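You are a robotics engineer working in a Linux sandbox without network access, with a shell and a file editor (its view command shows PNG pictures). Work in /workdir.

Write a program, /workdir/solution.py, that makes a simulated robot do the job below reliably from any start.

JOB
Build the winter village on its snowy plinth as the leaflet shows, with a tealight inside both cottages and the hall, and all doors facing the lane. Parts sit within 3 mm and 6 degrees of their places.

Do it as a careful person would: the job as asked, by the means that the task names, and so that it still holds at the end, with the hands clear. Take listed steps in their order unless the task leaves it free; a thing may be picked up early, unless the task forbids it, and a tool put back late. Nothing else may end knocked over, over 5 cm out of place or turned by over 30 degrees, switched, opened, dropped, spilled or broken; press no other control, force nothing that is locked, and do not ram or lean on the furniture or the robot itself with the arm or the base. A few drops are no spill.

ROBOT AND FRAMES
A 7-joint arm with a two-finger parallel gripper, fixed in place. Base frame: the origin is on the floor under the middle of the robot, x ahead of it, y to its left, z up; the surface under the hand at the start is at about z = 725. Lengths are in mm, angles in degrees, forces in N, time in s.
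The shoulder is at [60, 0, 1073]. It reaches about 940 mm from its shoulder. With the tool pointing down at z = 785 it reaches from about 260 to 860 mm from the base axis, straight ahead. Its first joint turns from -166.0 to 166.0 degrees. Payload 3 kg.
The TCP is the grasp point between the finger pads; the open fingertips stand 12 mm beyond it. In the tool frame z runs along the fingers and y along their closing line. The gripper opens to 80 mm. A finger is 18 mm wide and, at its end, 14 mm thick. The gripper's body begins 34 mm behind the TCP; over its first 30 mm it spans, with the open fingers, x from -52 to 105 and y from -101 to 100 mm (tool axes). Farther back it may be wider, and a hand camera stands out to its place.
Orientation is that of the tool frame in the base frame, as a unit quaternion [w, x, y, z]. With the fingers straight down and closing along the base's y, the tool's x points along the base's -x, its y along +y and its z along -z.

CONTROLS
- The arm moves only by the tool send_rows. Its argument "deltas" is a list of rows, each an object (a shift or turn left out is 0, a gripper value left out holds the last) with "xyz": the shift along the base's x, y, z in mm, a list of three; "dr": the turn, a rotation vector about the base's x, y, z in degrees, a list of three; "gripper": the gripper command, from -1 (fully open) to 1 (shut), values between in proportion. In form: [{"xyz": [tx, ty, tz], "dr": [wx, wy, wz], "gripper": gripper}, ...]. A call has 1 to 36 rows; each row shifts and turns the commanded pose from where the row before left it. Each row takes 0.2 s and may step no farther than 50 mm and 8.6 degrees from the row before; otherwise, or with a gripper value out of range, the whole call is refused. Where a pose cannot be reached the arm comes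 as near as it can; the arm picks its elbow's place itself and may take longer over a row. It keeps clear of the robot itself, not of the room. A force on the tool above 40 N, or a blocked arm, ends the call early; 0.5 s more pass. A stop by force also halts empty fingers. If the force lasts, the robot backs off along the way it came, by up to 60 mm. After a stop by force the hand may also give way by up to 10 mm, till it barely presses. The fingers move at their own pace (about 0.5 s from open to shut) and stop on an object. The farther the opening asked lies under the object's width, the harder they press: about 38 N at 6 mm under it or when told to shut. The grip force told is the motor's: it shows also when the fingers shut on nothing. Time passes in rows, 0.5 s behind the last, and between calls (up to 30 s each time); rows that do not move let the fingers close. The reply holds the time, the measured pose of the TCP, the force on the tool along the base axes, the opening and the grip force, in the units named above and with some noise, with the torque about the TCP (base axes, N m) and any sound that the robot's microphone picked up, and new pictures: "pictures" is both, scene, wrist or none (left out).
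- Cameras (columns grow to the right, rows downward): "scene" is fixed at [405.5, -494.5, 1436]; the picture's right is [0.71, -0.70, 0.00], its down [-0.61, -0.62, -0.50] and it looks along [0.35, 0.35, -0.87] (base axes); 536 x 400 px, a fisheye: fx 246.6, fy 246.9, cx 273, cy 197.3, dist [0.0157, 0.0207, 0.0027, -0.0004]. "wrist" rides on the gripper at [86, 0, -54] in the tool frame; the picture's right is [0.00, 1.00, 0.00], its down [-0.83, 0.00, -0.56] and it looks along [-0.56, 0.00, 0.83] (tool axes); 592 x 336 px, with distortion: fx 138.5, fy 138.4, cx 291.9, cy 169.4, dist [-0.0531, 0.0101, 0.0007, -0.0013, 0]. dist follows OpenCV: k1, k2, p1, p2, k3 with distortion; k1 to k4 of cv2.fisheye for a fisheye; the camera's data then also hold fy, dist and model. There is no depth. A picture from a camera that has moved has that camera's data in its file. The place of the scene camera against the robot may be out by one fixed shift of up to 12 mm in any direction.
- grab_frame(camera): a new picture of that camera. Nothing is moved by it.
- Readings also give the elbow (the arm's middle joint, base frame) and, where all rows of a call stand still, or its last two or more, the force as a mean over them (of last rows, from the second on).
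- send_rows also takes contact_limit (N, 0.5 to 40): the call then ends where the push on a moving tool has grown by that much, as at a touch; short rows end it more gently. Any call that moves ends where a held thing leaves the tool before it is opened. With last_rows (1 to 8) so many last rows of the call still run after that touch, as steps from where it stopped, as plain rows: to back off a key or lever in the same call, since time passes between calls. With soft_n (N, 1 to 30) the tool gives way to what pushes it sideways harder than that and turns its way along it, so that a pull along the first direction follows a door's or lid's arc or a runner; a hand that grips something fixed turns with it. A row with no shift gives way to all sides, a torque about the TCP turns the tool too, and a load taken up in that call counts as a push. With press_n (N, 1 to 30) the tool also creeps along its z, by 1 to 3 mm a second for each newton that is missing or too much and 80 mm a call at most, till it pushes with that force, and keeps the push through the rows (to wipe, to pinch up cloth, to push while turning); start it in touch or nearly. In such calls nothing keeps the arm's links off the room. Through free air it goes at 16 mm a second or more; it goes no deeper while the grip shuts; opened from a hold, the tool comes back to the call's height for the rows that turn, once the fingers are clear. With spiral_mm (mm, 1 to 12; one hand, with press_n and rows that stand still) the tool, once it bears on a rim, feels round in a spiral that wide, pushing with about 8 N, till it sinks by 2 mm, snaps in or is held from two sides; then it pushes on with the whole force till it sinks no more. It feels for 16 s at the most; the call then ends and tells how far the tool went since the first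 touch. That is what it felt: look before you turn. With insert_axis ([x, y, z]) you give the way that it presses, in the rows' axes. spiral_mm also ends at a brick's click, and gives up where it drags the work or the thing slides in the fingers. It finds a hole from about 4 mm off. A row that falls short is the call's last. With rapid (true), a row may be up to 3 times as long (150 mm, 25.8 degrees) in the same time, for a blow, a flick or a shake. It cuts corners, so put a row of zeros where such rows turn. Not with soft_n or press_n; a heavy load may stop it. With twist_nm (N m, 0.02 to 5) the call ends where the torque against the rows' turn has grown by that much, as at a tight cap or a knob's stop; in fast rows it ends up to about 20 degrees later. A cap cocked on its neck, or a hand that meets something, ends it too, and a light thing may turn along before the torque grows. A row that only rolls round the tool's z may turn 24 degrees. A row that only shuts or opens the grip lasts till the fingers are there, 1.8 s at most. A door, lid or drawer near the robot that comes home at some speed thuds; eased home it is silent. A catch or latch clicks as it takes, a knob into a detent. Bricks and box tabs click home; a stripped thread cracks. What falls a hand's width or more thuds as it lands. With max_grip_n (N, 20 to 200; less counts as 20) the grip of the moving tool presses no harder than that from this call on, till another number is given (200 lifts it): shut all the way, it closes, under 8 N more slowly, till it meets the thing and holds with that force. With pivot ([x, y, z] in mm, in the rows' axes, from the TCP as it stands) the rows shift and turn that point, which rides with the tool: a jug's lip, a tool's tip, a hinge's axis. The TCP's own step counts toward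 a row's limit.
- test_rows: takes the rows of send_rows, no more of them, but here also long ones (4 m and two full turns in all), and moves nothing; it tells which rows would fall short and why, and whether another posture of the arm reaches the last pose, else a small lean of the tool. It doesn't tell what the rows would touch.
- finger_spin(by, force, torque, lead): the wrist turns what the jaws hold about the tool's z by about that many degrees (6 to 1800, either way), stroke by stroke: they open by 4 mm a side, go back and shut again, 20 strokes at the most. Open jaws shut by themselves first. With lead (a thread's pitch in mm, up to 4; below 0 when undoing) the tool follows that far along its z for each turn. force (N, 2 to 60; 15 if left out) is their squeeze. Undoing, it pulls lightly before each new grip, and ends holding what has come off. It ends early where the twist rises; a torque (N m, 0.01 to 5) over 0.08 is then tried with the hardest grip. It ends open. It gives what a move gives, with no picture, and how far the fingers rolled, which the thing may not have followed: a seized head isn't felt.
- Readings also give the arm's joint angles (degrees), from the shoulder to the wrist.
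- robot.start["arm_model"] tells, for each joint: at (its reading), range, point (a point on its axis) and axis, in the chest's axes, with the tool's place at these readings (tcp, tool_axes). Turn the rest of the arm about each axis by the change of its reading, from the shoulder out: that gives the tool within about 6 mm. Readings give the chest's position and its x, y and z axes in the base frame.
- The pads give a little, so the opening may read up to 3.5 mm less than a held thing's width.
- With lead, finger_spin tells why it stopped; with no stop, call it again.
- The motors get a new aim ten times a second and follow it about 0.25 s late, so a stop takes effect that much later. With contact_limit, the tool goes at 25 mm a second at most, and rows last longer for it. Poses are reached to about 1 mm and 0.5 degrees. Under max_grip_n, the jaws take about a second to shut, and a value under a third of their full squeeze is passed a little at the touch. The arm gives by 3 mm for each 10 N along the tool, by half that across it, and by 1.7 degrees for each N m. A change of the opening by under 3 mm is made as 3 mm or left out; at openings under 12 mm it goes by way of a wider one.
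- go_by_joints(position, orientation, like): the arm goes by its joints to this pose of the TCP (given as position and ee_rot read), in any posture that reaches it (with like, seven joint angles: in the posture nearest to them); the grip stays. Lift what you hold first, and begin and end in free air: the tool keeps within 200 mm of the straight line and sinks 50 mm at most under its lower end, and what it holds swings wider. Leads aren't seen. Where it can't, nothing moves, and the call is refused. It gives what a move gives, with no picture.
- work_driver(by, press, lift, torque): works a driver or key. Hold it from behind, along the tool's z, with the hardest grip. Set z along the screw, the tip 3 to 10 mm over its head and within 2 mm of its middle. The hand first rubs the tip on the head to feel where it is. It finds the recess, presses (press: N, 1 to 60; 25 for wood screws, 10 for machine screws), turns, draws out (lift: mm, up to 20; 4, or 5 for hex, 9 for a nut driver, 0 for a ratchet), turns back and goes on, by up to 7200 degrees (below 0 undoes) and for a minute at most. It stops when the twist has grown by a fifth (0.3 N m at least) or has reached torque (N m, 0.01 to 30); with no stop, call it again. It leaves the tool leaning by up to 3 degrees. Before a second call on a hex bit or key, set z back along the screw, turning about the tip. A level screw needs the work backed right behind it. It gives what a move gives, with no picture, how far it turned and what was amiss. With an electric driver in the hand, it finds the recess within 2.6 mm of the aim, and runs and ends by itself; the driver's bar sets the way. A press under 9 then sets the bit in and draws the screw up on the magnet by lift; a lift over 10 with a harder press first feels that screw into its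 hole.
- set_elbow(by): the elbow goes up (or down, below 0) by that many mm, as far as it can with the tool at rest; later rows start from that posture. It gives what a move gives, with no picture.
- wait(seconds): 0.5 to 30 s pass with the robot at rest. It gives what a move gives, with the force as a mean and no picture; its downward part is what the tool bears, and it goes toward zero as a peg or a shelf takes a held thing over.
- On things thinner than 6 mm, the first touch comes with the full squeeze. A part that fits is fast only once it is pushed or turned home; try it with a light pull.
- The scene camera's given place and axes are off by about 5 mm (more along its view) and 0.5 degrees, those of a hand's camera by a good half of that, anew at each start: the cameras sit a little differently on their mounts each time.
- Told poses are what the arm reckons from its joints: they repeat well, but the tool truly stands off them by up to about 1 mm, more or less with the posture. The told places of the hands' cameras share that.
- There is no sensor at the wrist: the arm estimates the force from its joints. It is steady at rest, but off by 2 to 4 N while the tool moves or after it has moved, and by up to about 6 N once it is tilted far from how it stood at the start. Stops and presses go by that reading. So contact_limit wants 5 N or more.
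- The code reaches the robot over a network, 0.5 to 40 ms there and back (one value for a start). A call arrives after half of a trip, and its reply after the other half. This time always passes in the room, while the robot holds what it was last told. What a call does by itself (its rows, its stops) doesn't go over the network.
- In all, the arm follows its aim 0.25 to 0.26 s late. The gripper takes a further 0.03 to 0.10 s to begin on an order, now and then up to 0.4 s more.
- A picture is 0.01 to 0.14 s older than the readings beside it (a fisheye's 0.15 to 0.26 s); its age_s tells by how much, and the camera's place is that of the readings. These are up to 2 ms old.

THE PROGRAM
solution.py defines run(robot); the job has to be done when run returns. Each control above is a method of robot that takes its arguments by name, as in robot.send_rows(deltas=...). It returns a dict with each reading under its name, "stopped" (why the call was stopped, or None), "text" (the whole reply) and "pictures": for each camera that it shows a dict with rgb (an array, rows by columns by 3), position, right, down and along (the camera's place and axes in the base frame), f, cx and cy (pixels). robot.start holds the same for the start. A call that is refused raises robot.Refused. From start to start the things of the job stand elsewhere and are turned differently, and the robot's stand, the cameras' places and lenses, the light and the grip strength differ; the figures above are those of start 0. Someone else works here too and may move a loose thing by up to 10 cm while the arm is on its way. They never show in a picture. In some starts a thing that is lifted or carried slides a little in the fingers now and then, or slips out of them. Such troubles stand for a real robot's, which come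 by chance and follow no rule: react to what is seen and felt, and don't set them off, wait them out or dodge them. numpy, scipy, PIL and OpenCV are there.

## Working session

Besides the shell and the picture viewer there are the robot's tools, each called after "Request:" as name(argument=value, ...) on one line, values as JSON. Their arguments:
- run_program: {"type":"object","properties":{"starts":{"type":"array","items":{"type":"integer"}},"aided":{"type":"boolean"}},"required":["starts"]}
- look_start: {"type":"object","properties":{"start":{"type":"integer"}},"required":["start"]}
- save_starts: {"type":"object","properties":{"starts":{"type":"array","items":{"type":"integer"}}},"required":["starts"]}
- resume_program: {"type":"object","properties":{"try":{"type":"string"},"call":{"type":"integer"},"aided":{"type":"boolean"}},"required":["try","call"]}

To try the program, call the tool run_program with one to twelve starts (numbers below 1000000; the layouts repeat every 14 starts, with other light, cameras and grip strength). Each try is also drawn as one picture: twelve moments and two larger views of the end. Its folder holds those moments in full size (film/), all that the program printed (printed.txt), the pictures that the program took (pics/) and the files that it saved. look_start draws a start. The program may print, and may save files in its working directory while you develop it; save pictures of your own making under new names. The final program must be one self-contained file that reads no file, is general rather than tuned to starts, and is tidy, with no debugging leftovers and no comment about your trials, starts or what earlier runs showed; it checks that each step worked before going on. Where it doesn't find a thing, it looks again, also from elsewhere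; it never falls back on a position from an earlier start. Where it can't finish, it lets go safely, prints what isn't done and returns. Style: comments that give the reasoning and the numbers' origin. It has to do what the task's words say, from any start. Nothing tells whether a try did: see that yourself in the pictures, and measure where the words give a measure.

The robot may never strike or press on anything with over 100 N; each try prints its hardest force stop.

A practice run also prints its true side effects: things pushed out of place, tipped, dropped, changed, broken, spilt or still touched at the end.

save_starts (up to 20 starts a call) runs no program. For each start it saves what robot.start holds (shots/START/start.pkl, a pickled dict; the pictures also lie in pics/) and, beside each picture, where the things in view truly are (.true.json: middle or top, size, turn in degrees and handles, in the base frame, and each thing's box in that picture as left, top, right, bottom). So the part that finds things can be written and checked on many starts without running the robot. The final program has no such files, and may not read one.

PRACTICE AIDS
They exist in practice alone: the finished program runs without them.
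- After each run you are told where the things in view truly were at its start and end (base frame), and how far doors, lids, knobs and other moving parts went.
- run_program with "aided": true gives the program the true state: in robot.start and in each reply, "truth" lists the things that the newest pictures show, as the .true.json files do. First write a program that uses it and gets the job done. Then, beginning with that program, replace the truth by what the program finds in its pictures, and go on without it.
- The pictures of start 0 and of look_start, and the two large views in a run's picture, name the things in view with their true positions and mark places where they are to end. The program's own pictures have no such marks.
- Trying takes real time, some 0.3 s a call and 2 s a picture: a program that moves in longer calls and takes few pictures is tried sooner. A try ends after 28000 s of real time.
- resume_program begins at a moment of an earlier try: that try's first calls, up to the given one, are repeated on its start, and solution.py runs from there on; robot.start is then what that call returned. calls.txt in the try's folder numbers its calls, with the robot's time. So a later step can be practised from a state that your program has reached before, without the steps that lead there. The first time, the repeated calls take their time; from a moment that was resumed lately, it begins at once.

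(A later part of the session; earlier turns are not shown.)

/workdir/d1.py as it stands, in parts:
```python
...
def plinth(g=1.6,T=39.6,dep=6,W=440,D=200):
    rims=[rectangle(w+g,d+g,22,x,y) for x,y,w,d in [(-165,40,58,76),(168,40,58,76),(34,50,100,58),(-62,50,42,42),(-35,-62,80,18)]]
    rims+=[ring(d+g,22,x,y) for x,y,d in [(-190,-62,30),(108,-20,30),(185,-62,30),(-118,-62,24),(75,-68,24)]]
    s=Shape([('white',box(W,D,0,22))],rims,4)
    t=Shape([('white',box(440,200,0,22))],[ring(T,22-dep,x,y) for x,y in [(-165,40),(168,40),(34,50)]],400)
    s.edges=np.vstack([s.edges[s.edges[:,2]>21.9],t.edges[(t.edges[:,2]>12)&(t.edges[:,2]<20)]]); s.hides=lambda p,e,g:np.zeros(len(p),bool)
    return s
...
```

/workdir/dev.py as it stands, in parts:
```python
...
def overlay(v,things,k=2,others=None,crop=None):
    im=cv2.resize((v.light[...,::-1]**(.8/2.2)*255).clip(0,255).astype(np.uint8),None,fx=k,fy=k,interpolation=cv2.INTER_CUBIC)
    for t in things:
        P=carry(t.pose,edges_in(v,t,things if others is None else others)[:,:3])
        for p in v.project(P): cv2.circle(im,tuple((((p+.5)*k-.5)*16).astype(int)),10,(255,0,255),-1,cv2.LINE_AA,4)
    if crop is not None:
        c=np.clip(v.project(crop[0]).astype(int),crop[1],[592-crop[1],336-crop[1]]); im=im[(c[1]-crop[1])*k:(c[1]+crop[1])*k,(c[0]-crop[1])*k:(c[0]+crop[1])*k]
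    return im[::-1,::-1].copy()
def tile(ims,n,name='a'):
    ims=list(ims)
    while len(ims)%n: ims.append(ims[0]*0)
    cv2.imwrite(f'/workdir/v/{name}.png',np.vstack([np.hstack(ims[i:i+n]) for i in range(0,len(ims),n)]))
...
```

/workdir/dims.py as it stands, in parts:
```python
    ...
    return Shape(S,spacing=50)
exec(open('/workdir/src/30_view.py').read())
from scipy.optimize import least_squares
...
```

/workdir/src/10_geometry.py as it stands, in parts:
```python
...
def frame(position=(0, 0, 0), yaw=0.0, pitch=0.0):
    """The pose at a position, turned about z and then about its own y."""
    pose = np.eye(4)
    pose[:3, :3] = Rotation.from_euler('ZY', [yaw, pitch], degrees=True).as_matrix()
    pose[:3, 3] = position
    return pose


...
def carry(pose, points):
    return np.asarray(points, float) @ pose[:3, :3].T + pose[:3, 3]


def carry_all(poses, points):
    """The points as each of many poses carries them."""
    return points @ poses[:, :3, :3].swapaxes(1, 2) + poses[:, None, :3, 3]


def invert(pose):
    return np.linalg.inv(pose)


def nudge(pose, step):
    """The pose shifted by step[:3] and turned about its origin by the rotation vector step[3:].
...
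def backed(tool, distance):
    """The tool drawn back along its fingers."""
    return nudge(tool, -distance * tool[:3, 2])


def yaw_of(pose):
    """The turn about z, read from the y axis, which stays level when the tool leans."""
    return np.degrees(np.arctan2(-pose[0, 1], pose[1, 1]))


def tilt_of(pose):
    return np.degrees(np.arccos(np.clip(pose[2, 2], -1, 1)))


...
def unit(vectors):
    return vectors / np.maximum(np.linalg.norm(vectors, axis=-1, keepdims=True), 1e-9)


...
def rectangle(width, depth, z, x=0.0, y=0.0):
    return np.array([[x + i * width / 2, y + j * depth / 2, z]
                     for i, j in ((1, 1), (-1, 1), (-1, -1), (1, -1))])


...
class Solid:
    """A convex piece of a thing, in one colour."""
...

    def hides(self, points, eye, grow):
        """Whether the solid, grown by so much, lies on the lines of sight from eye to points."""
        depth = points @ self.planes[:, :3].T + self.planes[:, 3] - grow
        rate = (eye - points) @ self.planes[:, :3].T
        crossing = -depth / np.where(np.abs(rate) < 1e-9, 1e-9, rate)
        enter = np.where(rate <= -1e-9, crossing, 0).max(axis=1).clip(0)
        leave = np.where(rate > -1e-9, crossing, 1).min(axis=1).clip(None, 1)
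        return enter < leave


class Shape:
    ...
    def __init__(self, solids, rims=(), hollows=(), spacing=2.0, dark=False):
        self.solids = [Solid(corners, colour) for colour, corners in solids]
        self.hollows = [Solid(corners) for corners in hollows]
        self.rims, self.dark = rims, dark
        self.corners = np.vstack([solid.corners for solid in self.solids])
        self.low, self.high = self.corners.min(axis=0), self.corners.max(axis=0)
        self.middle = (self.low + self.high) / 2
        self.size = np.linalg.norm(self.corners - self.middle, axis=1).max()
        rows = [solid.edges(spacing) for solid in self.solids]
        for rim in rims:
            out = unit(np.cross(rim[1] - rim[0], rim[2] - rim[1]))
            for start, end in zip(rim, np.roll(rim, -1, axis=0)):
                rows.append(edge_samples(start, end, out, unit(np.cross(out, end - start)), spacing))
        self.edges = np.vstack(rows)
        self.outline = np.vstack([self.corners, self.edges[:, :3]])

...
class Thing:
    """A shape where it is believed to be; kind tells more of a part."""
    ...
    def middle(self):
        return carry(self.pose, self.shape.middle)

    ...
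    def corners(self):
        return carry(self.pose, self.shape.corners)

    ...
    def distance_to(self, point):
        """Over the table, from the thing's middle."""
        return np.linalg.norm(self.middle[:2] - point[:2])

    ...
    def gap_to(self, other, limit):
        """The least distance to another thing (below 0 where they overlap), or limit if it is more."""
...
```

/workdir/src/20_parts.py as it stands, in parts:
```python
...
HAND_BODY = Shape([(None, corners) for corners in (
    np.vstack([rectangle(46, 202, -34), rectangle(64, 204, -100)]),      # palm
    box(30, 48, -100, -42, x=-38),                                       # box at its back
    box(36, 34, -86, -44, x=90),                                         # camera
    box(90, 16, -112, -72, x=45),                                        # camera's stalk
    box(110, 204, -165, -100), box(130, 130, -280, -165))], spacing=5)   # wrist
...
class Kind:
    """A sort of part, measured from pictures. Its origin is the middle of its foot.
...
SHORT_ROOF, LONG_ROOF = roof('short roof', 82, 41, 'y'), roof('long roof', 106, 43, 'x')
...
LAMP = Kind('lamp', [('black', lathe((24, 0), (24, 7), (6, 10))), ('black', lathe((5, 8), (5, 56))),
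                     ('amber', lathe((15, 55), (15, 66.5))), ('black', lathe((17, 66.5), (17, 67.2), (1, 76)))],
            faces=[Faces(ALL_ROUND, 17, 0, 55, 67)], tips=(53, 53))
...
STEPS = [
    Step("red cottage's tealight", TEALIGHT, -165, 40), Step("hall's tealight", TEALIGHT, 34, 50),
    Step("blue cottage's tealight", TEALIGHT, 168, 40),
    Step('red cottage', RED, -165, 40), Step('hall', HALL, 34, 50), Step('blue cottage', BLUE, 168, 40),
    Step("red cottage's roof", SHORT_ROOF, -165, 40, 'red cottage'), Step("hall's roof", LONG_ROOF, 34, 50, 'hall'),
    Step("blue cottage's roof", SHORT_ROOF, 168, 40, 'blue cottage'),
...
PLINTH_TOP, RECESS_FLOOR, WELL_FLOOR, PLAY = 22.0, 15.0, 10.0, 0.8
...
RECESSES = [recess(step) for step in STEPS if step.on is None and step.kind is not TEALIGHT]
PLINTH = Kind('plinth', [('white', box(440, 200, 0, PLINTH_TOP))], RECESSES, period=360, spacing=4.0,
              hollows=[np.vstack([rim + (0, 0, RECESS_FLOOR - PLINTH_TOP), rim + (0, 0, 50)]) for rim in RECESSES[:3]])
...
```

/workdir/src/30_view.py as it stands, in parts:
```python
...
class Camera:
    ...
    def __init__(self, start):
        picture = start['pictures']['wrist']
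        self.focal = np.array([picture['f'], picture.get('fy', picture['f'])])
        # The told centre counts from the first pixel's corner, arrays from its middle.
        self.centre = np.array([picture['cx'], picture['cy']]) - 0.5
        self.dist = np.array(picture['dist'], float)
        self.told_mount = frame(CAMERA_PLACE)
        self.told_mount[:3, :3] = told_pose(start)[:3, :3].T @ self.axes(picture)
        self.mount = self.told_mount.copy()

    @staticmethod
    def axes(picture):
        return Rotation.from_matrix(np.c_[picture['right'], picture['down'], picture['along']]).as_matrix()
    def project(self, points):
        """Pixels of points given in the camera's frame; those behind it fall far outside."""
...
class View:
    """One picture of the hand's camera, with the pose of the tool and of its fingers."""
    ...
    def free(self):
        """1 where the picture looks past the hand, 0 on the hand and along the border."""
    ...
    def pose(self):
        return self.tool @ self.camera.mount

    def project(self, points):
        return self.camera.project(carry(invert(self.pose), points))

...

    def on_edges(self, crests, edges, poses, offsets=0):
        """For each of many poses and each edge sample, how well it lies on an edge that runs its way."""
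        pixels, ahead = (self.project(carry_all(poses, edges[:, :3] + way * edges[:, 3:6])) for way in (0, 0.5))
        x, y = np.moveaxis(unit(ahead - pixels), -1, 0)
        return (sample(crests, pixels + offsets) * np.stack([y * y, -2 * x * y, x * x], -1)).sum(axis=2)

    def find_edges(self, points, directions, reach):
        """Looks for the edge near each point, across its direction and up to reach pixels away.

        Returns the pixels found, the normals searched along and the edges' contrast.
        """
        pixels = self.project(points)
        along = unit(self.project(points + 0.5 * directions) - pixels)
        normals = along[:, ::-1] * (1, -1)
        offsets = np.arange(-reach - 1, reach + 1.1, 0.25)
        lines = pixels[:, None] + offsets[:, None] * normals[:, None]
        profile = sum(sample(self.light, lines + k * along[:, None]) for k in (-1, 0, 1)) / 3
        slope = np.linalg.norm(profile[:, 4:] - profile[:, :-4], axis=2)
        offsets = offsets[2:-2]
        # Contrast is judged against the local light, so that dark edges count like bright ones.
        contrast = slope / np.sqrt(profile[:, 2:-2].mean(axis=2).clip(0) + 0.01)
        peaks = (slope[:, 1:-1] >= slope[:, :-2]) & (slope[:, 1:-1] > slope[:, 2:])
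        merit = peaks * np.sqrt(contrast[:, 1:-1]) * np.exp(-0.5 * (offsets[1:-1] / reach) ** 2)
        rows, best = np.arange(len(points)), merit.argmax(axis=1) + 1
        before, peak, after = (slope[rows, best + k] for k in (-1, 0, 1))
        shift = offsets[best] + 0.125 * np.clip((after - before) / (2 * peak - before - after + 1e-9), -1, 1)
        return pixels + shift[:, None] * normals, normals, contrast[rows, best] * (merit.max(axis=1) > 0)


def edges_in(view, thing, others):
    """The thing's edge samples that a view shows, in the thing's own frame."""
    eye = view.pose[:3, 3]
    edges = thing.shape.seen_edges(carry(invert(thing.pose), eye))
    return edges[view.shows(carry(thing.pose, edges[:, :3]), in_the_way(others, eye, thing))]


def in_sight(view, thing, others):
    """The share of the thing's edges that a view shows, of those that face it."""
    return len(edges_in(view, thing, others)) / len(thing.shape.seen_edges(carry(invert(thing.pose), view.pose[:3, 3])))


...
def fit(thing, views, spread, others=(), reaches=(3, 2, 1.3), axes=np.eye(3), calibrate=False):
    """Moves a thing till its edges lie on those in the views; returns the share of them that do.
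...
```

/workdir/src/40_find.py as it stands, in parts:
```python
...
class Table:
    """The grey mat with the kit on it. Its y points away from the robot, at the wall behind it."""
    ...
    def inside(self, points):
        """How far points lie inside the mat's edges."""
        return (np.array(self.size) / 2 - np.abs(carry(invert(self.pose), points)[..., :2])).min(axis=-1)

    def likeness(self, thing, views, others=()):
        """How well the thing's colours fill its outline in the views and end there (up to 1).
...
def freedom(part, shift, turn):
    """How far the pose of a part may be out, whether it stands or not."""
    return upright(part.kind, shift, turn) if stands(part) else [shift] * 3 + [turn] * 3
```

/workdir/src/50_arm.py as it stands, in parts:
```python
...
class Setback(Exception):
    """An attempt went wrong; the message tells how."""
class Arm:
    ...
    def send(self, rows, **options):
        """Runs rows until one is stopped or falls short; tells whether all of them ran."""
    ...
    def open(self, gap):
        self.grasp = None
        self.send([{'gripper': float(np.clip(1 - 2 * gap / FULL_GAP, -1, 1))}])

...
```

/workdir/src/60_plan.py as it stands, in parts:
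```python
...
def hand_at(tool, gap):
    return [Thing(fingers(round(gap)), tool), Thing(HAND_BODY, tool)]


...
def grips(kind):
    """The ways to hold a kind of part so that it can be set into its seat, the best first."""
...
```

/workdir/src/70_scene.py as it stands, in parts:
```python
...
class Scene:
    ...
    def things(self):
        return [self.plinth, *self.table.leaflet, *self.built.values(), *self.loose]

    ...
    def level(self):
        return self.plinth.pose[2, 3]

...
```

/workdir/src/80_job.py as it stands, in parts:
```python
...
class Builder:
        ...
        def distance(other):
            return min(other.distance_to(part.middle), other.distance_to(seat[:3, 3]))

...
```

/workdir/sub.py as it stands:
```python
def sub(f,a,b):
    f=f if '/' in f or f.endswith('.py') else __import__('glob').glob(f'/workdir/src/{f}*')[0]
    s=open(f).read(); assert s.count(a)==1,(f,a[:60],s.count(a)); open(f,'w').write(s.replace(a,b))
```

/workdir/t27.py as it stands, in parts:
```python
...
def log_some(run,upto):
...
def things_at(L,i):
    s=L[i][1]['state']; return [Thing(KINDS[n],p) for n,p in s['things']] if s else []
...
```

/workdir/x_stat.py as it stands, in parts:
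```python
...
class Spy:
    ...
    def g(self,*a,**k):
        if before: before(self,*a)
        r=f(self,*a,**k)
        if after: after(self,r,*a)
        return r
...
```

View /workdir/v/a.png

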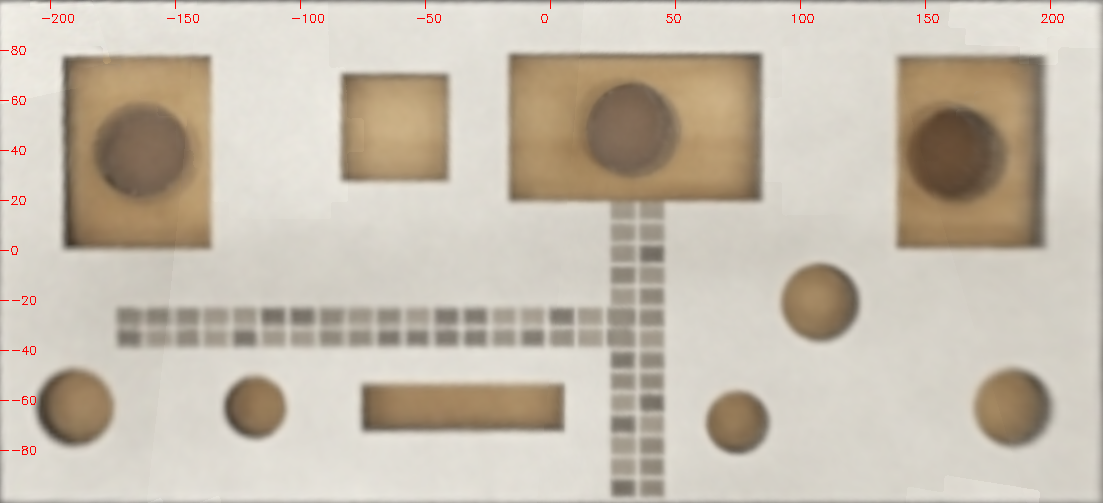

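```bash
cd /workdir && cp -r src src_v2 && python - <<'E'
from sub import sub
sub('10','''    def hides(self, points, eye, grow):
        """Whether the solid, grown by so much, lies on the lines of sight from eye to points."""
        depth = points @ self.planes[:, :3].T + self.planes[:, 3] - grow
        rate = (eye - points) @ self.planes[:, :3].T
        crossing = -depth / np.where(np.abs(rate) < 1e-9, 1e-9, rate)
        enter = np.where(rate <= -1e-9, crossing, 0).max(axis=1).clip(0)
        leave = np.where(rate > -1e-9, crossing, 1).min(axis=1).clip(None, 1)
        return enter < leave
''','''    def span(self, starts, ways, grow=0):
        """The least and greatest t for which start + t * way lies in the solid, grown by so much."""
        depth = starts @ self.planes[:, :3].T + self.planes[:, 3] - grow
        rate = ways @ self.planes[:, :3].T
        crossing = -depth / np.where(np.abs(rate) < 1e-9, 1e-9, rate)
        return np.where(rate <= -1e-9, crossing, 0).max(axis=1), np.where(rate > -1e-9, crossing, np.inf).min(axis=1)

    def hides(self, points, eye, grow):
        """Whether the solid, grown by so much, lies on the lines of sight from eye to points."""
        enter, leave = self.span(points, eye - points, grow)
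        return enter < leave.clip(None, 1)
''')
sub('10','''        self.rims, self.dark = rims, dark
''','''        self.rims, self.dark, self.spacing = rims, dark, spacing
''')
sub('20','''PLINTH = Kind(''','''LANES = [rectangle(198, 18, PLINTH_TOP, -75, -30.5), rectangle(24, 120, PLINTH_TOP, 34, -40)]
PLINTH = Kind(''')
sub('30','''        self.mount = self.told_mount.copy()
''','''        self.mount = self.told_mount.copy()
        rows, columns = picture['rgb'].shape[:2]
        self.all_rays = unit(self.rays(np.stack(np.meshgrid(np.arange(columns), np.arange(rows)), -1)))
''')
s=open('src/30_view.py').read()
a=s.index('    def on_edges'); b=s.index('    def find_edges')
open('src/30_view.py','w').write(s[:a]+s[b:])
E
cat > src/45_seek.py <<'E'


# ------------------------------------------------------------------- seeking a part in any pose

EDGE_WORTH = 6.0        # a millimetre of edge that is found counts like so many mm^2 of colour
CHANCE_EDGE = 0.25      # how well an edge that is not there fits by chance


def shade_of(table, view, paint):
    """How well each pixel has a paint. White in the shade is as grey as the mat; None is any paint."""
    if paint == 'white':
        return np.maximum(table.colour(view, 'white'), table.colour(view, 'mat') / 2)
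    if paint == 'wood':
        return np.max([table.colour(view, name) for name in ('cream', 'brown')], axis=0)
    return table.colour(view, paint) if paint else np.full(view.free.shape, 0.5, np.float32)


def expect(table, view, known):
    """For each pixel: how far off the known things are, how well it has their paint, and whether they show an edge."""
    eye, rays = view.pose[:3, 3], view.camera.all_rays @ view.pose[:3, :3].T
    depths = (eye[2] - table.pose[2, 3]) / np.maximum(-rays[:, 2], 1e-3)
    paints = np.where(table.inside(eye + depths[:, None] * rays) > 10, 'mat', '').astype('U5')
    for thing in known:
        sight, back = thing.middle - eye, invert(thing.pose)
        near = np.flatnonzero((np.linalg.norm(np.cross(rays, sight), axis=1) < thing.shape.size)
                              & (rays @ sight > -thing.shape.size))
        line = carry(back, eye), rays[near] @ back[:3, :3].T
        for solid in thing.shape.solids:
            enter, leave = solid.span(*line)
            for hollow in thing.shape.hollows:
                first, last = hollow.span(*line)
                enter = np.where((first <= enter) & (enter < last), last, enter)
            hit = (enter < leave) & (enter < depths[near])
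            depths[near[hit]], paints[near[hit]] = enter[hit], solid.colour or ''
    shape, lines = view.free.shape, np.zeros_like(view.free)
    ground = carry(invert(table.plinth.pose), eye + depths[:, None] * rays).reshape(*shape, 3)
    depths, paints = depths.reshape(shape), paints.reshape(shape)
    for outline, paint in [(rim, 'wood') for rim in RECESSES] + [(lane, 'white') for lane in LANES]:
        patch = np.zeros_like(lines)
        view.paint(patch, 0, carry(table.plinth.pose, outline), 1)
        patch = (patch > 0) & (np.abs(ground[..., 2] - RECESS_FLOOR) < 8)
        paints[patch], lines[patch] = paint, 1
        depths[patch] += 15
    for thing in known:
        edges = carry(thing.pose, edges_in(view, thing, known)[:, :3])
        for pixel in view.project(edges):
            cv2.circle(lines, tuple(pixel.round().astype(int)), 1, 1, -1)
    # The doors and windows of known parts are edges too.
    lines[~np.isin(paints, ('mat', 'white'))] = 1
    usual = sum(shade_of(table, view, paint) * (paints == paint) for paint in np.unique(paints))
    return depths, usual, cv2.dilate(lines, np.ones((3, 3))) > 0


class Clues:
    """The colours and edges in some views that the known things do not account for, weighed for a kind of part."""

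    def __init__(self, table, views, kind, known):
        self.views, self.kind, self.level = views, kind, table.pose[2, 3]
        solids, paints = kind.shape.solids, [None, *kind.colours]
        self.spacing = np.sqrt(sum(solid.hull.area for solid in solids) / 300)
        skins = [solid.skin(self.spacing) for solid in solids]
        skin = np.vstack([np.c_[rows, np.full(len(rows), paints.index(solid.colour))] for rows, solid in zip(skins, solids)])
        self.skin = skin[kind.shape.distance(skin[:, :3] + skin[:, 3:6]) > 0]
        edges = kind.shape.edges[kind.shape.distance(kind.shape.edges[:, :3]) > -0.1]
        self.stride = len(edges) // 400 + 1
        self.edges = edges[::self.stride]
        self.maps = []
        for view in views:
            depths, usual, lines = expect(table, view, known)
            gains = np.stack([shade_of(table, view, paint) - usual for paint in paints], -1)
            crests = {blur: np.where(lines[..., None], np.float32([CHANCE_EDGE, 0, CHANCE_EDGE]),
                                     cv2.GaussianBlur(view.crests(blur), (0, 0), 0.4 + blur / 2)) for blur in (0, 1, 2)}
            self.maps.append((depths * view.free, gains, crests))

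    def terms(self, poses, blur=0):
        """For each pose, summed over the views: colour gained, area shown, area hidden, edge gained, edge shown."""
        sums = np.zeros((5, len(poses)))
        for view, (depths, gains, crests) in zip(self.views, self.maps):
            into = (invert(view.pose) @ poses).astype(np.float32)
            eyes = invert(into)[:, :3, 3]

            def facing(rows, column):
                normals = rows[:, column:column + 3]
                return (eyes @ normals.T - (rows[:, :3] * normals).sum(axis=1)) / np.linalg.norm(eyes, axis=1)[:, None]

            def look_up(which, points):
                points = np.einsum('nij,nj->ni', into[which, :3, :3], points.astype(np.float32)) + into[which, :3, 3]
                pixels = view.camera.project(points)
                column, row = (pixels + 0.5).astype(int).clip(0, np.array(depths.shape[::-1]) - 1).T
                return pixels, (row, column), depths[row, column] - np.linalg.norm(points, axis=1)

            slant = facing(self.skin, 3)
            which, spot = np.nonzero(slant > 0)
            _, at, before = look_up(which, self.skin[spot, :3])
            area, shown = slant[which, spot] * self.spacing ** 2, before > -4
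            for row, values in enumerate((gains[(*at, self.skin[spot, 6].astype(int))] * shown, shown, ~shown & (depths[at] > 0))):
                sums[row] += np.bincount(which, area * values, len(poses))
            left, right = facing(self.edges, 6), facing(self.edges, 9)
            sharp = (self.edges[:, 6:9] * self.edges[:, 9:]).sum(axis=1) < 0.85
            which, spot = np.nonzero((left * right < 0) | (sharp & (left > 0) & (not self.kind.shape.dark)))
            pixels, at, before = look_up(which, self.edges[spot, :3])
            x, y = unit(look_up(which, self.edges[spot, :3] + self.edges[spot, 3:6])[0] - pixels).T
            found = (crests[blur][at] * np.c_[y * y, -2 * x * y, x * x]).sum(axis=1)
            length = self.stride * self.kind.shape.spacing * (before > -4)
            sums[3] += np.bincount(which, length * (found - CHANCE_EDGE), len(poses))
            sums[4] += np.bincount(which, length, len(poses))
        return sums

    def scores(self, poses, blur=0):
        """How much of the clues each pose accounts for. What it would hide behind other things counts against it."""
        colour, _, hidden, edge, _ = np.hstack([self.terms(poses[i:i + 1000], blur) for i in range(0, len(poses), 1000)])
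        return colour - 0.2 * hidden + EDGE_WORTH * edge

    def lying_at(self, spots, chance):
        """Random poses in which the part lies on a face of its hull, with its middle over spots."""
        shape = self.kind.shape
        normals = Solid(shape.corners).skin(4)[:, 3:]
        downs = np.where(chance.random((len(spots), 1)) < 0.2, (0, 0, -1), chance.choice(normals, len(spots)))
        poses = np.tile(np.eye(4), (len(spots), 1, 1))
        angles = np.c_[chance.uniform(0, 2 * np.pi, len(spots)), np.arccos(-downs[:, 2].clip(-1, 1)),
                       -np.arctan2(downs[:, 1], downs[:, 0])]
        poses[:, :3, :3] = Rotation.from_euler('ZYZ', angles).as_matrix()
        poses[:, :2, 3] = spots[:, :2] - (poses[:, :3, :3] @ shape.middle)[:, :2]
        poses[:, 2, 3] = spots[:, 2] - (poses[:, 2, :3] @ shape.corners.T).min(axis=1)
        return poses

    def distinct(self, poses, scores, count):
        """The best of the poses that differ from all better ones by more than the part's symmetry."""
        order, chosen = np.argsort(-scores)[:30 * count], []
        middles = carry_all(poses, self.kind.shape.middle[None])[:, 0]
        for index in order:
            same = (np.linalg.norm(middles[chosen] - middles[index], axis=1) < 12) & (poses[chosen, :3, 2] @ poses[index, :3, 2] > 0.9)
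            if self.kind.period:
                along = np.abs(poses[chosen, :3, 0] @ poses[index, :3, 0])
                same &= (along > 0.9) | ((along < 0.43) & (self.kind.period == 90))
            if not same.any() and len(chosen) < count:
                chosen.append(index)
        return poses[chosen]

    def seek(self, spots, guesses, chance):
        """The likeliest poses, the best first: many are tried over spots, and the better ones are varied ever less."""
        centre = frame(self.kind.shape.middle)
        poses = self.lying_at(spots, chance)
        best = np.argsort(-self.scores(poses, 2))[:60]
        poses = np.r_[poses[best], self.lying_at(np.repeat(spots[best], 60, axis=0) + chance.normal(0, (8, 8, 0), (3600, 3)), chance)]
        poses = np.r_[self.distinct(poses, self.scores(poses, 2), 30), np.reshape(guesses, (-1, 4, 4))]
        for size, blur, count in ((6, 2, 30), (5, 2, 30), (4, 2, 24), (3, 1, 20), (3, 1, 16), (2, 1, 12), (2, 1, 10), (1.5, 1, 8),
                                  (1, 0, 8), (1, 0, 6), (0.6, 0, 6)):
            steps = chance.normal(0, size, (60, 6)) * (1, 1, 0.6, 2.5, 2.5, 2.5)
            # Most parts lie flat, so many steps keep to the level. The first step is none.
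            steps[:24, 2:5] = steps[0] = 0
            varied = np.array([nudge(pose @ centre, steps) for pose in poses]) @ invert(centre)
            scores = self.scores(varied.reshape(-1, 4, 4), blur).reshape(len(poses), -1)
            poses = self.distinct(varied[np.arange(len(poses)), scores.argmax(axis=1)], scores.max(axis=1), count)
        return poses
E
cat > t30.py <<'E'
import sys
A=sys.argv; sys.argv=['x']
exec(open('t27.py').read().split("if __name__")[0])
def table_of(state,things):
    t=Table.__new__(Table); t.pose,t.size,t.cast=state['table']; t.plinth=things[0]; t.leaflet=[things[1]]; return t
def spots_round(table,p,chance,n=6000,r=70):
    s=p+chance.normal(0,r,(n,3)); s[:,2]=table.pose[2,3]
    s[:,2]+=PLINTH_TOP*(table.plinth.shape.distance(carry(invert(table.plinth.pose),s)+(0,0,10))<0)
    return s[table.inside(s)>0]
if __name__=='__main__':
    st,L,cam=log_some('022_start30',452)
    I=[442,445,448,451]; V=[View(cam,L[i][2]) for i in I]
    T=things_at(L,451); tb=table_of(L[451][1]['state'],T)
    T=[t for t in T if not(t.kind is SHORT_ROOF and t.distance_to(np.array([372,-262]))<10)]
    ims=[]; chance=np.random.default_rng(0)
    for kind,p in ((SHORT_ROOF,[372,-262,0]),(LAMP,[467,-202,0])):
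        t0=time.time(); C=Clues(tb,V,kind,T); t1=time.time()
        P=C.seek(spots_round(tb,np.array(p,float),chance),[],chance); print(t1-t0,time.time()-t1)
        for q,s,te in zip(P,C.scores(P),C.terms(P).T):
            th=Thing(kind,q); m=th.middle; e=fit(th,V,[2,2,2,4,4,4],T); print(m,round(tilt_of(q)),round(s),te.round(),'fit',round(e,2),th.middle,round(tilt_of(th.pose),1),C.scores(th.pose[None]))
        th=Thing(kind,P[0]); fit(th,V,[2,2,2,4,4,4],T); ims+=[overlay(v,[th],2,T,(th.middle,75)) for v in V]; T=T+[th]
    tile(ims,4)
    print([ (t['name'],t['centre'],t['tilt']) for i in I for t in L[i][2]['truth'] if 'lamp' in t['name'] or 'short' in t['name']])
E
python t30.py
```

```text
3.21010684967041 11.311480522155762
[ 415.47 -187.49  776.27] 1 2571 [  710. 16384.   152.   315.  2896.] fit 0.72 [ 415.62 -187.82  776.32] 0.5 [2688.78]
[ 394.21 -233.69  754.67] 137 1731 [ 2603. 18282.  2105.   -75.  2616.] fit 0.21 [ 393.42 -233.    755.74] 136.1 [1463.55]
[ 407.82 -224.01  761.2 ] 160 1585 [ 2377. 20136.  1727.   -74.  2792.] fit 0.19 [ 407.72 -223.89  762.42] 160.1 [1419.36]
[ 399.86 -218.7   765.79] 144 1116 [ 1939. 17013.   962.  -105.  3064.] fit 0.23 [ 399.63 -218.38  766.13] 144.0 [585.25]
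[ 417.78 -222.13  768.37] 140 1012 [ 1676. 18827.    39.  -109.  3364.] fit 0.2 [ 417.32 -221.77  770.06] 141.9 [674.08]
[ 377.24 -187.15  764.12] 119 913 [ 2117. 17173.  1750.  -142.  2788.] fit 0.19 [ 377.75 -187.99  764.1 ] 120.5 [282.38]
2.778362512588501 5.497514963150024
[ 466.52 -240.12  753.73] 87 1869 [1068. 2959.    0.  134. 1816.] fit 0.62 [ 466.73 -238.23  753.13] 87.9 [1854.88]
[ 424.01 -240.99  778.08] 17 689 [ 516. 2360.  490.   45. 1704.] fit 0.37 [ 424.13 -240.9   779.74] 19.1 [567.33]
[ 404.17 -218.55  759.09] 86 625 [ 461. 2049.  973.   60. 1056.] fit 0.3 [ 405.13 -215.97  757.69] 85.7 [364.14]
[ 447.8  -250.79  757.8 ] 117 534 [ 554. 3077.  220.    4. 1488.] fit 0.34 [ 447.17 -250.18  759.4 ] 115.3 [347.04]
[ 439.46 -227.9   752.82] 84 509 [ 318. 2333.  625.   53. 1632.] fit 0.4 [ 439.36 -227.84  753.45] 83.2 [361.34]
[ 435.54 -227.12  753.82] 82 411 [ 423. 2355.  585.   18. 1176.] fit 0.27 [ 434.48 -226.35  754.16] 83.6 [268.97]
[('short snowy roof', [330.0, 68.0, 824.0], 0), ('short snowy roof', [417.0, -188.0, 776.0], 0), ('short snowy roof', [330.0, 68.0, 824.0], 0), ('short snowy roof', [417.0, -188.0, 776.0], 0), ('short snowy roof', [330.0, 68.0, 824.0], 0), ('short snowy roof', [417.0, -188.0, 776.0], 0), ('short snowy roof', [330.0, 68.0, 824.0], 0), ('short snowy roof', [417.0, -188.0, 776.0], 0)]
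```

View /workdir/v/a.png

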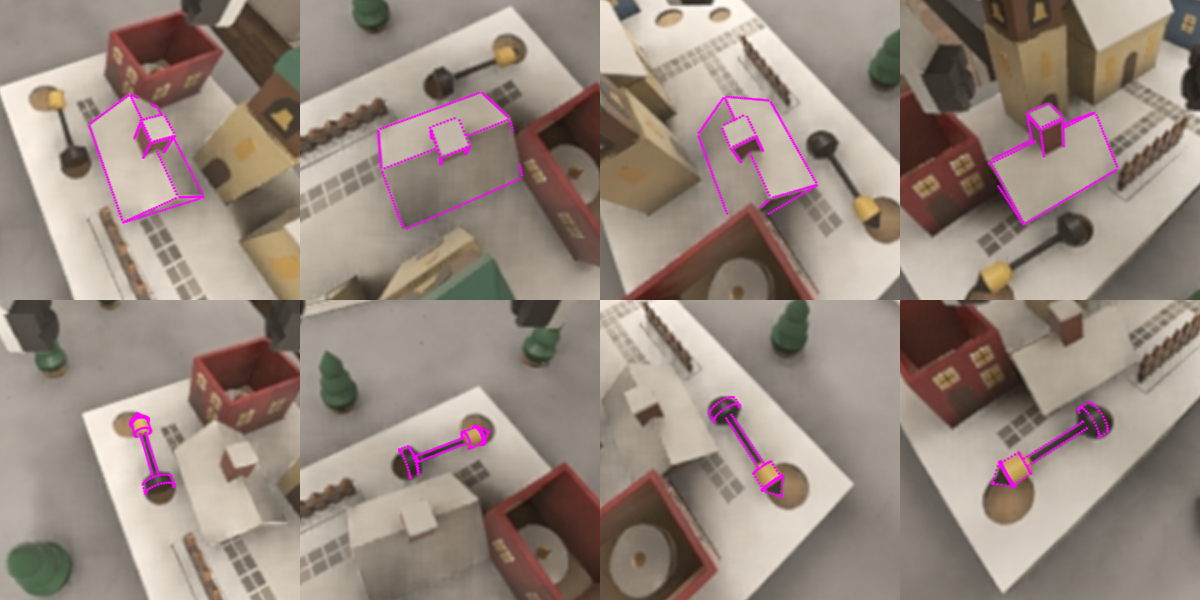

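```bash
cd /workdir && ls runs | tail -12 && cat > t31.py <<'E'
import sys,re
A2=sys.argv
exec(open('t30.py').read().split("if __name__=='__main__':\n    st,L,cam=log_some('022")[0])
R=collections.defaultdict(list)
for run,upto in (('022_start37',510),('022_start30',440)):
    st,L,cam=log_some(run,upto); D=open(glob.glob(f'runs/{run}')[0]+'/debug.txt').read()
    placed=[(m[0],int(m[1])) for m in re.findall(r' placed (.*?) call (\d+)',D) if int(m[1])<upto]
    for k,(name,i) in enumerate(placed):
        T=things_at(L,i); tb=table_of(L[i][1]['state'],T); v=View(cam,L[i][2]); step=next(s for s in STEPS if s.name==name)
        part=min([t for t in T if t.kind is step.kind],key=lambda t:t.distance_to(carry(T[0].pose,[step.x,step.y,0])))
        def stats(part,v,others):
            if in_sight(v,part,others)<.5 or np.linalg.norm(part.middle-v.pose[:3,3])>300: return None
            tr=Thing(part.kind,part.pose); e=fit(tr,[v],freedom(part,3,4),others,reaches=(4,3,2,1.3)); l=tb.likeness(part,[v],others) or 0
            tr=Thing(part.kind,part.pose); e2=fit(tr,[v],freedom(part,1,1),others,reaches=(2,1.3))
            te=Clues(tb,[v],part.kind,others).terms(tr.pose[None])[:,0]
            return np.array([e,e2,l,te[0]/te[1],te[3]/te[4]])
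        R[step.kind.name].append(('+',i,stats(part,v,[t for t in T if t is not part])))
        for _,j in placed[max(0,k-3):k]:
            T2=things_at(L,j)
            if step.on and not any(t.distance_to(part.middle)<5 and abs(t.top-part.bottom-7)<2 for t in T2): continue
            R[step.kind.name].append(('-',j,stats(part,View(cam,L[j][2]),T2)))
for k,rows in R.items():
    print(k)
    for sgn in '+-':
        X=np.array([r[2] for r in rows if r[0]==sgn and r[2] is not None])
        if len(X): print('  ',sgn,len(X),sum(r[0]==sgn for r in rows),'min',X.min(0),'max',X.max(0))
print([r for r in R['short roof'] if r[1]==264])
E
python t31.py
```

```text
018_start34
018_start35
018_start36
018_start37
018_start39
018_start40
019_start32
020_start32
021_start30
021_start37
022_start30
022_start37
tealight
   + 6 6 min [ 0.81  0.79  0.17 -0.73 -0.  ] max [ 0.85  0.86  0.75  0.57 -0.  ]
   - 2 6 min [ 0.18  0.18  0.09 -0.87 -0.  ] max [ 0.49  0.18  0.13 -0.85  0.  ]
red cottage
   + 2 2 min [0.79 0.75 0.68 0.43 0.14] max [0.8  0.8  0.72 0.58 0.19]
   - 4 6 min [ 0.21  0.13 -0.28 -0.89 -0.07] max [ 0.28  0.29  0.   -0.77 -0.04]
hall
   + 2 2 min [0.82 0.81 0.89 0.35 0.12] max [0.83 0.82 0.9  0.49 0.22]
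   - 5 6 min [ 0.17  0.09  0.18 -0.54 -0.09] max [ 0.36  0.33  0.25 -0.41 -0.04]
blue cottage
   + 2 2 min [0.79 0.79 0.47 0.26 0.11] max [0.79 0.79 0.51 0.41 0.24]
   - 3 6 min [ 0.17  0.12  0.   -0.89 -0.08] max [ 0.22  0.18  0.   -0.83 -0.05]
short roof
   + 4 4 min [ 0.34  0.23  0.   -0.41 -0.04] max [0.84 0.83 0.   0.66 0.19]
   - 5 12 min [ 0.2  0.1  0.  -0.5 -0.1] max [ 0.35  0.27  0.   -0.34 -0.02]
long roof
   + 2 2 min [0.73 0.72 0.   0.44 0.05] max [0.78 0.78 0.   0.46 0.05]
   - 6 6 min [ 0.23  0.2  -0.18 -0.81 -0.08] max [ 0.43  0.36  0.1  -0.51 -0.  ]
tower
   + 2 2 min [0.75 0.73 0.93 0.21 0.24] max [0.98 0.98 0.94 0.66 0.28]
   - 3 6 min [ 0.2   0.13  0.07 -0.74 -0.07] max [ 0.25  0.24  0.41 -0.45 -0.05]
belfry
   + 2 2 min [0.82 0.83 0.89 0.74 0.08] max [0.83 0.85 0.9  0.78 0.21]
   - 2 2 min [ 0.33  0.25 -0.24 -0.76 -0.07] max [ 0.37  0.25  0.23 -0.75 -0.06]
spire
   + 2 2 min [0.63 0.64 0.44 0.42 0.05] max [0.83 0.85 0.73 0.76 0.06]
   - 2 2 min [ 0.17  0.16 -0.   -0.93 -0.1 ] max [ 0.27  0.22  0.   -0.9  -0.07]
fence
lamp
   + 2 2 min [0.82 0.83 0.75 0.75 0.06] max [0.84 0.85 0.77 0.77 0.06]
   - 4 6 min [ 0.12  0.09  0.01 -0.76 -0.12] max [ 0.35  0.35  0.03 -0.73  0.02]
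fir
   + 3 3 min [0.66 0.66 0.74 0.55 0.06] max [0.85 0.87 0.77 0.59 0.14]
   - 5 9 min [ 0.11  0.07  0.   -0.65 -0.12] max [ 0.18  0.17  0.01 -0.56 -0.06]
[('+', 264, array([ 0.34,  0.23,  0.  , -0.41, -0.04])), ('-', 264, None)]
```

```bash
cd /workdir && python - <<'E'
from sub import sub
sub('60','''    """Whether the hand, at this pose on a part, touches it with nothing but the pads' faces."""
    pads, body = hand_at(tool, width + 4)
    part = Thing(kind, frame())
    return body.gap_to(part, 5) > 4 and pads.gap_to(part, 2) > 1.5
''','''    """Whether the hand, at this pose on a part or a little deeper, touches it with nothing but the pads' faces."""
    part = Thing(kind, frame())
    return (Thing(HAND_BODY, tool).gap_to(part, 5) > 4
            and all(hand_at(backed(tool, way), width + 4)[0].gap_to(part, 2) > 1.5 for way in (0, -3)))
''')
sub('50','''        # Pads give by up to 3.5 mm; on a thin wall half its width has to do.
        return self.grasp is not None and self.gap > self.grasp - min(4, self.grasp / 2)
''','''        # Pads give by up to 3.5 mm; on a thin wall half its width has to do.
        return self.grasp is not None and self.gap > self.grasp - min(4, self.grasp / 2)
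''')
sub('50','''        # With a limit, though it is above their squeeze, the jaws close slowly and without a jolt.
        self.send([{'gripper': 1.0}], max_grip_n=60)
        if not max(width - 4.5, width / 2) < self.gap < width + 2:
''','''        # Under a limit, though it is above their squeeze, the jaws close slowly. A stop by force halts them.
        if not self.send([{'gripper': 1.0}], max_grip_n=60) or self.reply['finger_force'] < 10:
            raise Setback('the fingers met something as they shut')
        if not max(width - 4.5, width / 2) < self.gap < width + 2:
''')
E
python - <<'E'
exec(open('dev.py').read())
def lean(p): return round(np.degrees(np.arctan2(*((frame(yaw=-yaw_of(p))@p)[[0,2],2]*(1,-1)))))
for k in {s.kind for s in STEPS}:
    G=grips(k); print(k.name,len(G),[(round(g.merit,2),round(yaw_of(g.poses[0])),lean(g.poses[0]),round(g.poses[0][2,3],1)) for g in G[:5]])
E
cat > t32.py <<'E'
import sys,re
exec(open('t30.py').read().split("if __name__=='__main__':\n    st,L,cam=log_some('022")[0])
R=collections.defaultdict(list)
for run,upto in (('022_start37',510),('022_start30',440)):
    st,L,cam=log_some(run,upto)
    for i in range(1,len(L)):
        s=L[i][1]['state']
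        if s and s['hold']:
            T=things_at(L,i); tb=table_of(s,T); v=View(cam,L[i][2]); kind=KINDS[s['hold'][0]]
            C=Clues(tb,[v],kind,T)
            for sg,pitch in (('+',0),('-',40),('-',-40),('-',70)):
                part=Thing(kind,v.tool@frame(pitch=pitch)@s['hold'][1])
                e=fit(part,[v],[1,1,1,1,1,1],T,reaches=(4,3,2,1.3)); te=C.terms(part.pose[None])[:,0]
                R[kind.name].append((sg,i,np.array([e,te[0]/te[1],e+te[0]/te[1]/2])))
for k,rows in R.items():
    print(k,end=' ')
    for sgn in '+-':
        X=np.array([r[2] for r in rows if r[0]==sgn])
        print('  ',sgn,len(X),'min',X.min(0),'max',X.max(0),end='')
    print()
print([r[1:] for r in R['short roof'] if r[0]=='+'])
E
python t32.py
```

```text
blue cottage 556 [(np.float64(1.0), 90, 0, np.float64(46.0)), (np.float64(1.0), -90, 0, np.float64(46.0)), (np.float64(0.95), 90, 0, np.float64(50.0)), (np.float64(0.95), -90, 0, np.float64(50.0)), (np.float64(0.89), 90, 12, np.float64(45.6))]
lamp 25 [(np.float64(0.39), 0, 0, np.float64(65.0)), (np.float64(0.32), 0, 0, np.float64(65.0)), (np.float64(0.32), 0, 0, np.float64(65.0)), (np.float64(0.27), 0, 12, np.float64(66.6)), (np.float64(0.27), 0, -12, np.float64(66.6))]
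fence 174 [(np.float64(0.9), 0, 0, np.float64(24.0)), (np.float64(0.79), 0, 0, np.float64(28.0)), (np.float64(0.76), 0, 12, np.float64(25.6)), (np.float64(0.76), 0, -12, np.float64(25.6)), (np.float64(0.67), 0, 0, np.float64(32.0))]
fir 19 [(np.float64(0.3), 0, 0, np.float64(60.0)), (np.float64(0.23), 0, 0, np.float64(60.0)), (np.float64(0.23), 0, 0, np.float64(60.0)), (np.float64(0.19), 0, -12, np.float64(60.6)), (np.float64(0.19), 0, 12, np.float64(60.6))]
long roof 182 [(np.float64(0.89), 0, 0, np.float64(50.0)), (np.float64(0.8), 0, 0, np.float64(54.0)), (np.float64(0.75), 0, 12, np.float64(51.6)), (np.float64(0.75), 0, -12, np.float64(51.6)), (np.float64(0.74), 0, 0, np.float64(50.0))]
hall 484 [(np.float64(1.0), 0, 0, np.float64(46.0)), (np.float64(1.0), 180, 0, np.float64(46.0)), (np.float64(0.95), 0, 0, np.float64(50.0)), (np.float64(0.95), 180, 0, np.float64(50.0)), (np.float64(0.89), 0, 12, np.float64(45.6))]
tealight 36 [(np.float64(0.38), 0, 0, np.float64(19.0)), (np.float64(0.32), 0, 0, np.float64(19.0)), (np.float64(0.32), 0, 0, np.float64(19.0)), (np.float64(0.29), 0, 0, np.float64(23.0)), (np.float64(0.26), 0, 12, np.float64(20.6))]
spire 12 [(np.float64(0.17), 0, -45, np.float64(17.3)), (np.float64(0.17), 0, 45, np.float64(17.3)), (np.float64(0.15), 0, 35, np.float64(17.5)), (np.float64(0.15), 0, -35, np.float64(17.5)), (np.float64(0.05), 0, 45, np.float64(17.3))]
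tower 644 [(np.float64(1.0), 0, 0, np.float64(72.0)), (np.float64(1.0), 90, 0, np.float64(72.0)), (np.float64(1.0), 180, 0, np.float64(72.0)), (np.float64(1.0), -90, 0, np.float64(72.0)), (np.float64(0.95), 0, 0, np.float64(76.0))]
short roof 180 [(np.float64(0.89), 90, 0, np.float64(48.0)), (np.float64(0.8), 90, 0, np.float64(52.0)), (np.float64(0.75), 90, 12, np.float64(49.6)), (np.float64(0.75), 90, -12, np.float64(49.6)), (np.float64(0.74), 90, 0, np.float64(48.0))]
red cottage 556 [(np.float64(1.0), 90, 0, np.float64(46.0)), (np.float64(1.0), -90, 0, np.float64(46.0)), (np.float64(0.95), 90, 0, np.float64(50.0)), (np.float64(0.95), -90, 0, np.float64(50.0)), (np.float64(0.89), 90, 12, np.float64(45.6))]
belfry 157 [(np.float64(1.0), 0, 0, np.float64(23.0)), (np.float64(0.95), 0, 0, np.float64(27.0)), (np.float64(0.89), 0, 12, np.float64(22.6)), (np.float64(0.89), 0, -12, np.float64(22.6)), (np.float64(0.88), 0, 0, np.float64(31.0))]
tealight    + 12 min [ 0.49 -0.6   0.19] max [0.87 0.03 0.75]   - 36 min [ 0.21 -0.74 -0.1 ] max [0.56 0.14 0.59]
red cottage    + 4 min [0.72 0.65 1.08] max [0.77 0.89 1.2 ]   - 12 min [0.04 0.4  0.32] max [0.38 0.91 0.59]
hall    + 4 min [0.84 0.52 1.1 ] max [0.89 0.73 1.25]   - 12 min [0.01 0.24 0.22] max [0.32 0.63 0.51]
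blue cottage    + 4 min [0.68 0.34 0.84] max [0.75 0.76 1.13]   - 12 min [0.08 0.06 0.16] max [0.37 0.7  0.59]
short roof    + 10 min [ 0.16 -0.26  0.11] max [0.81 0.51 1.05]   - 30 min [ 0.12 -0.5  -0.02] max [0.42 0.22 0.49]
long roof    + 4 min [0.76 0.06 0.79] max [0.81 0.38 1.  ]   - 12 min [0.13 0.03 0.17] max [0.38 0.43 0.49]
tower    + 4 min [0.81 0.36 1.01] max [0.87 0.76 1.25]   - 12 min [0.12 0.06 0.22] max [0.36 0.98 0.67]
belfry    + 4 min [0.72 0.73 1.09] max [0.8  0.75 1.16]   - 12 min [0.19 0.65 0.52] max [0.45 0.83 0.81]
spire    + 4 min [0.58 0.79 1.01] max [0.69 0.86 1.08]   - 12 min [0.21 0.62 0.54] max [0.34 0.86 0.74]
fence    + 4 min [0.57 0.39 0.78] max [0.67 0.5  0.92]   - 12 min [0.27 0.2  0.44] max [0.59 0.55 0.76]
lamp    + 6 min [0.5  0.66 0.83] max [0.75 0.81 1.11]   - 18 min [ 0.16 -0.29  0.11] max [0.44 0.26 0.47]
fir    + 6 min [0.8  0.39 1.  ] max [0.88 0.51 1.14]   - 18 min [ 0.09 -0.14  0.02] max [0.34 0.54 0.47]
[(214, array([0.73, 0.11, 0.78])), (217, array([0.68, 0.11, 0.74])), (264, array([0.64, 0.05, 0.66])), (267, array([0.67, 0.06, 0.7 ])), (218, array([ 0.24, -0.26,  0.11])), (221, array([0.16, 0.22, 0.27])), (255, array([ 0.21, -0.11,  0.16])), (258, array([ 0.32, -0.04,  0.31])), (306, array([0.81, 0.48, 1.05])), (309, array([0.79, 0.51, 1.04]))]
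```

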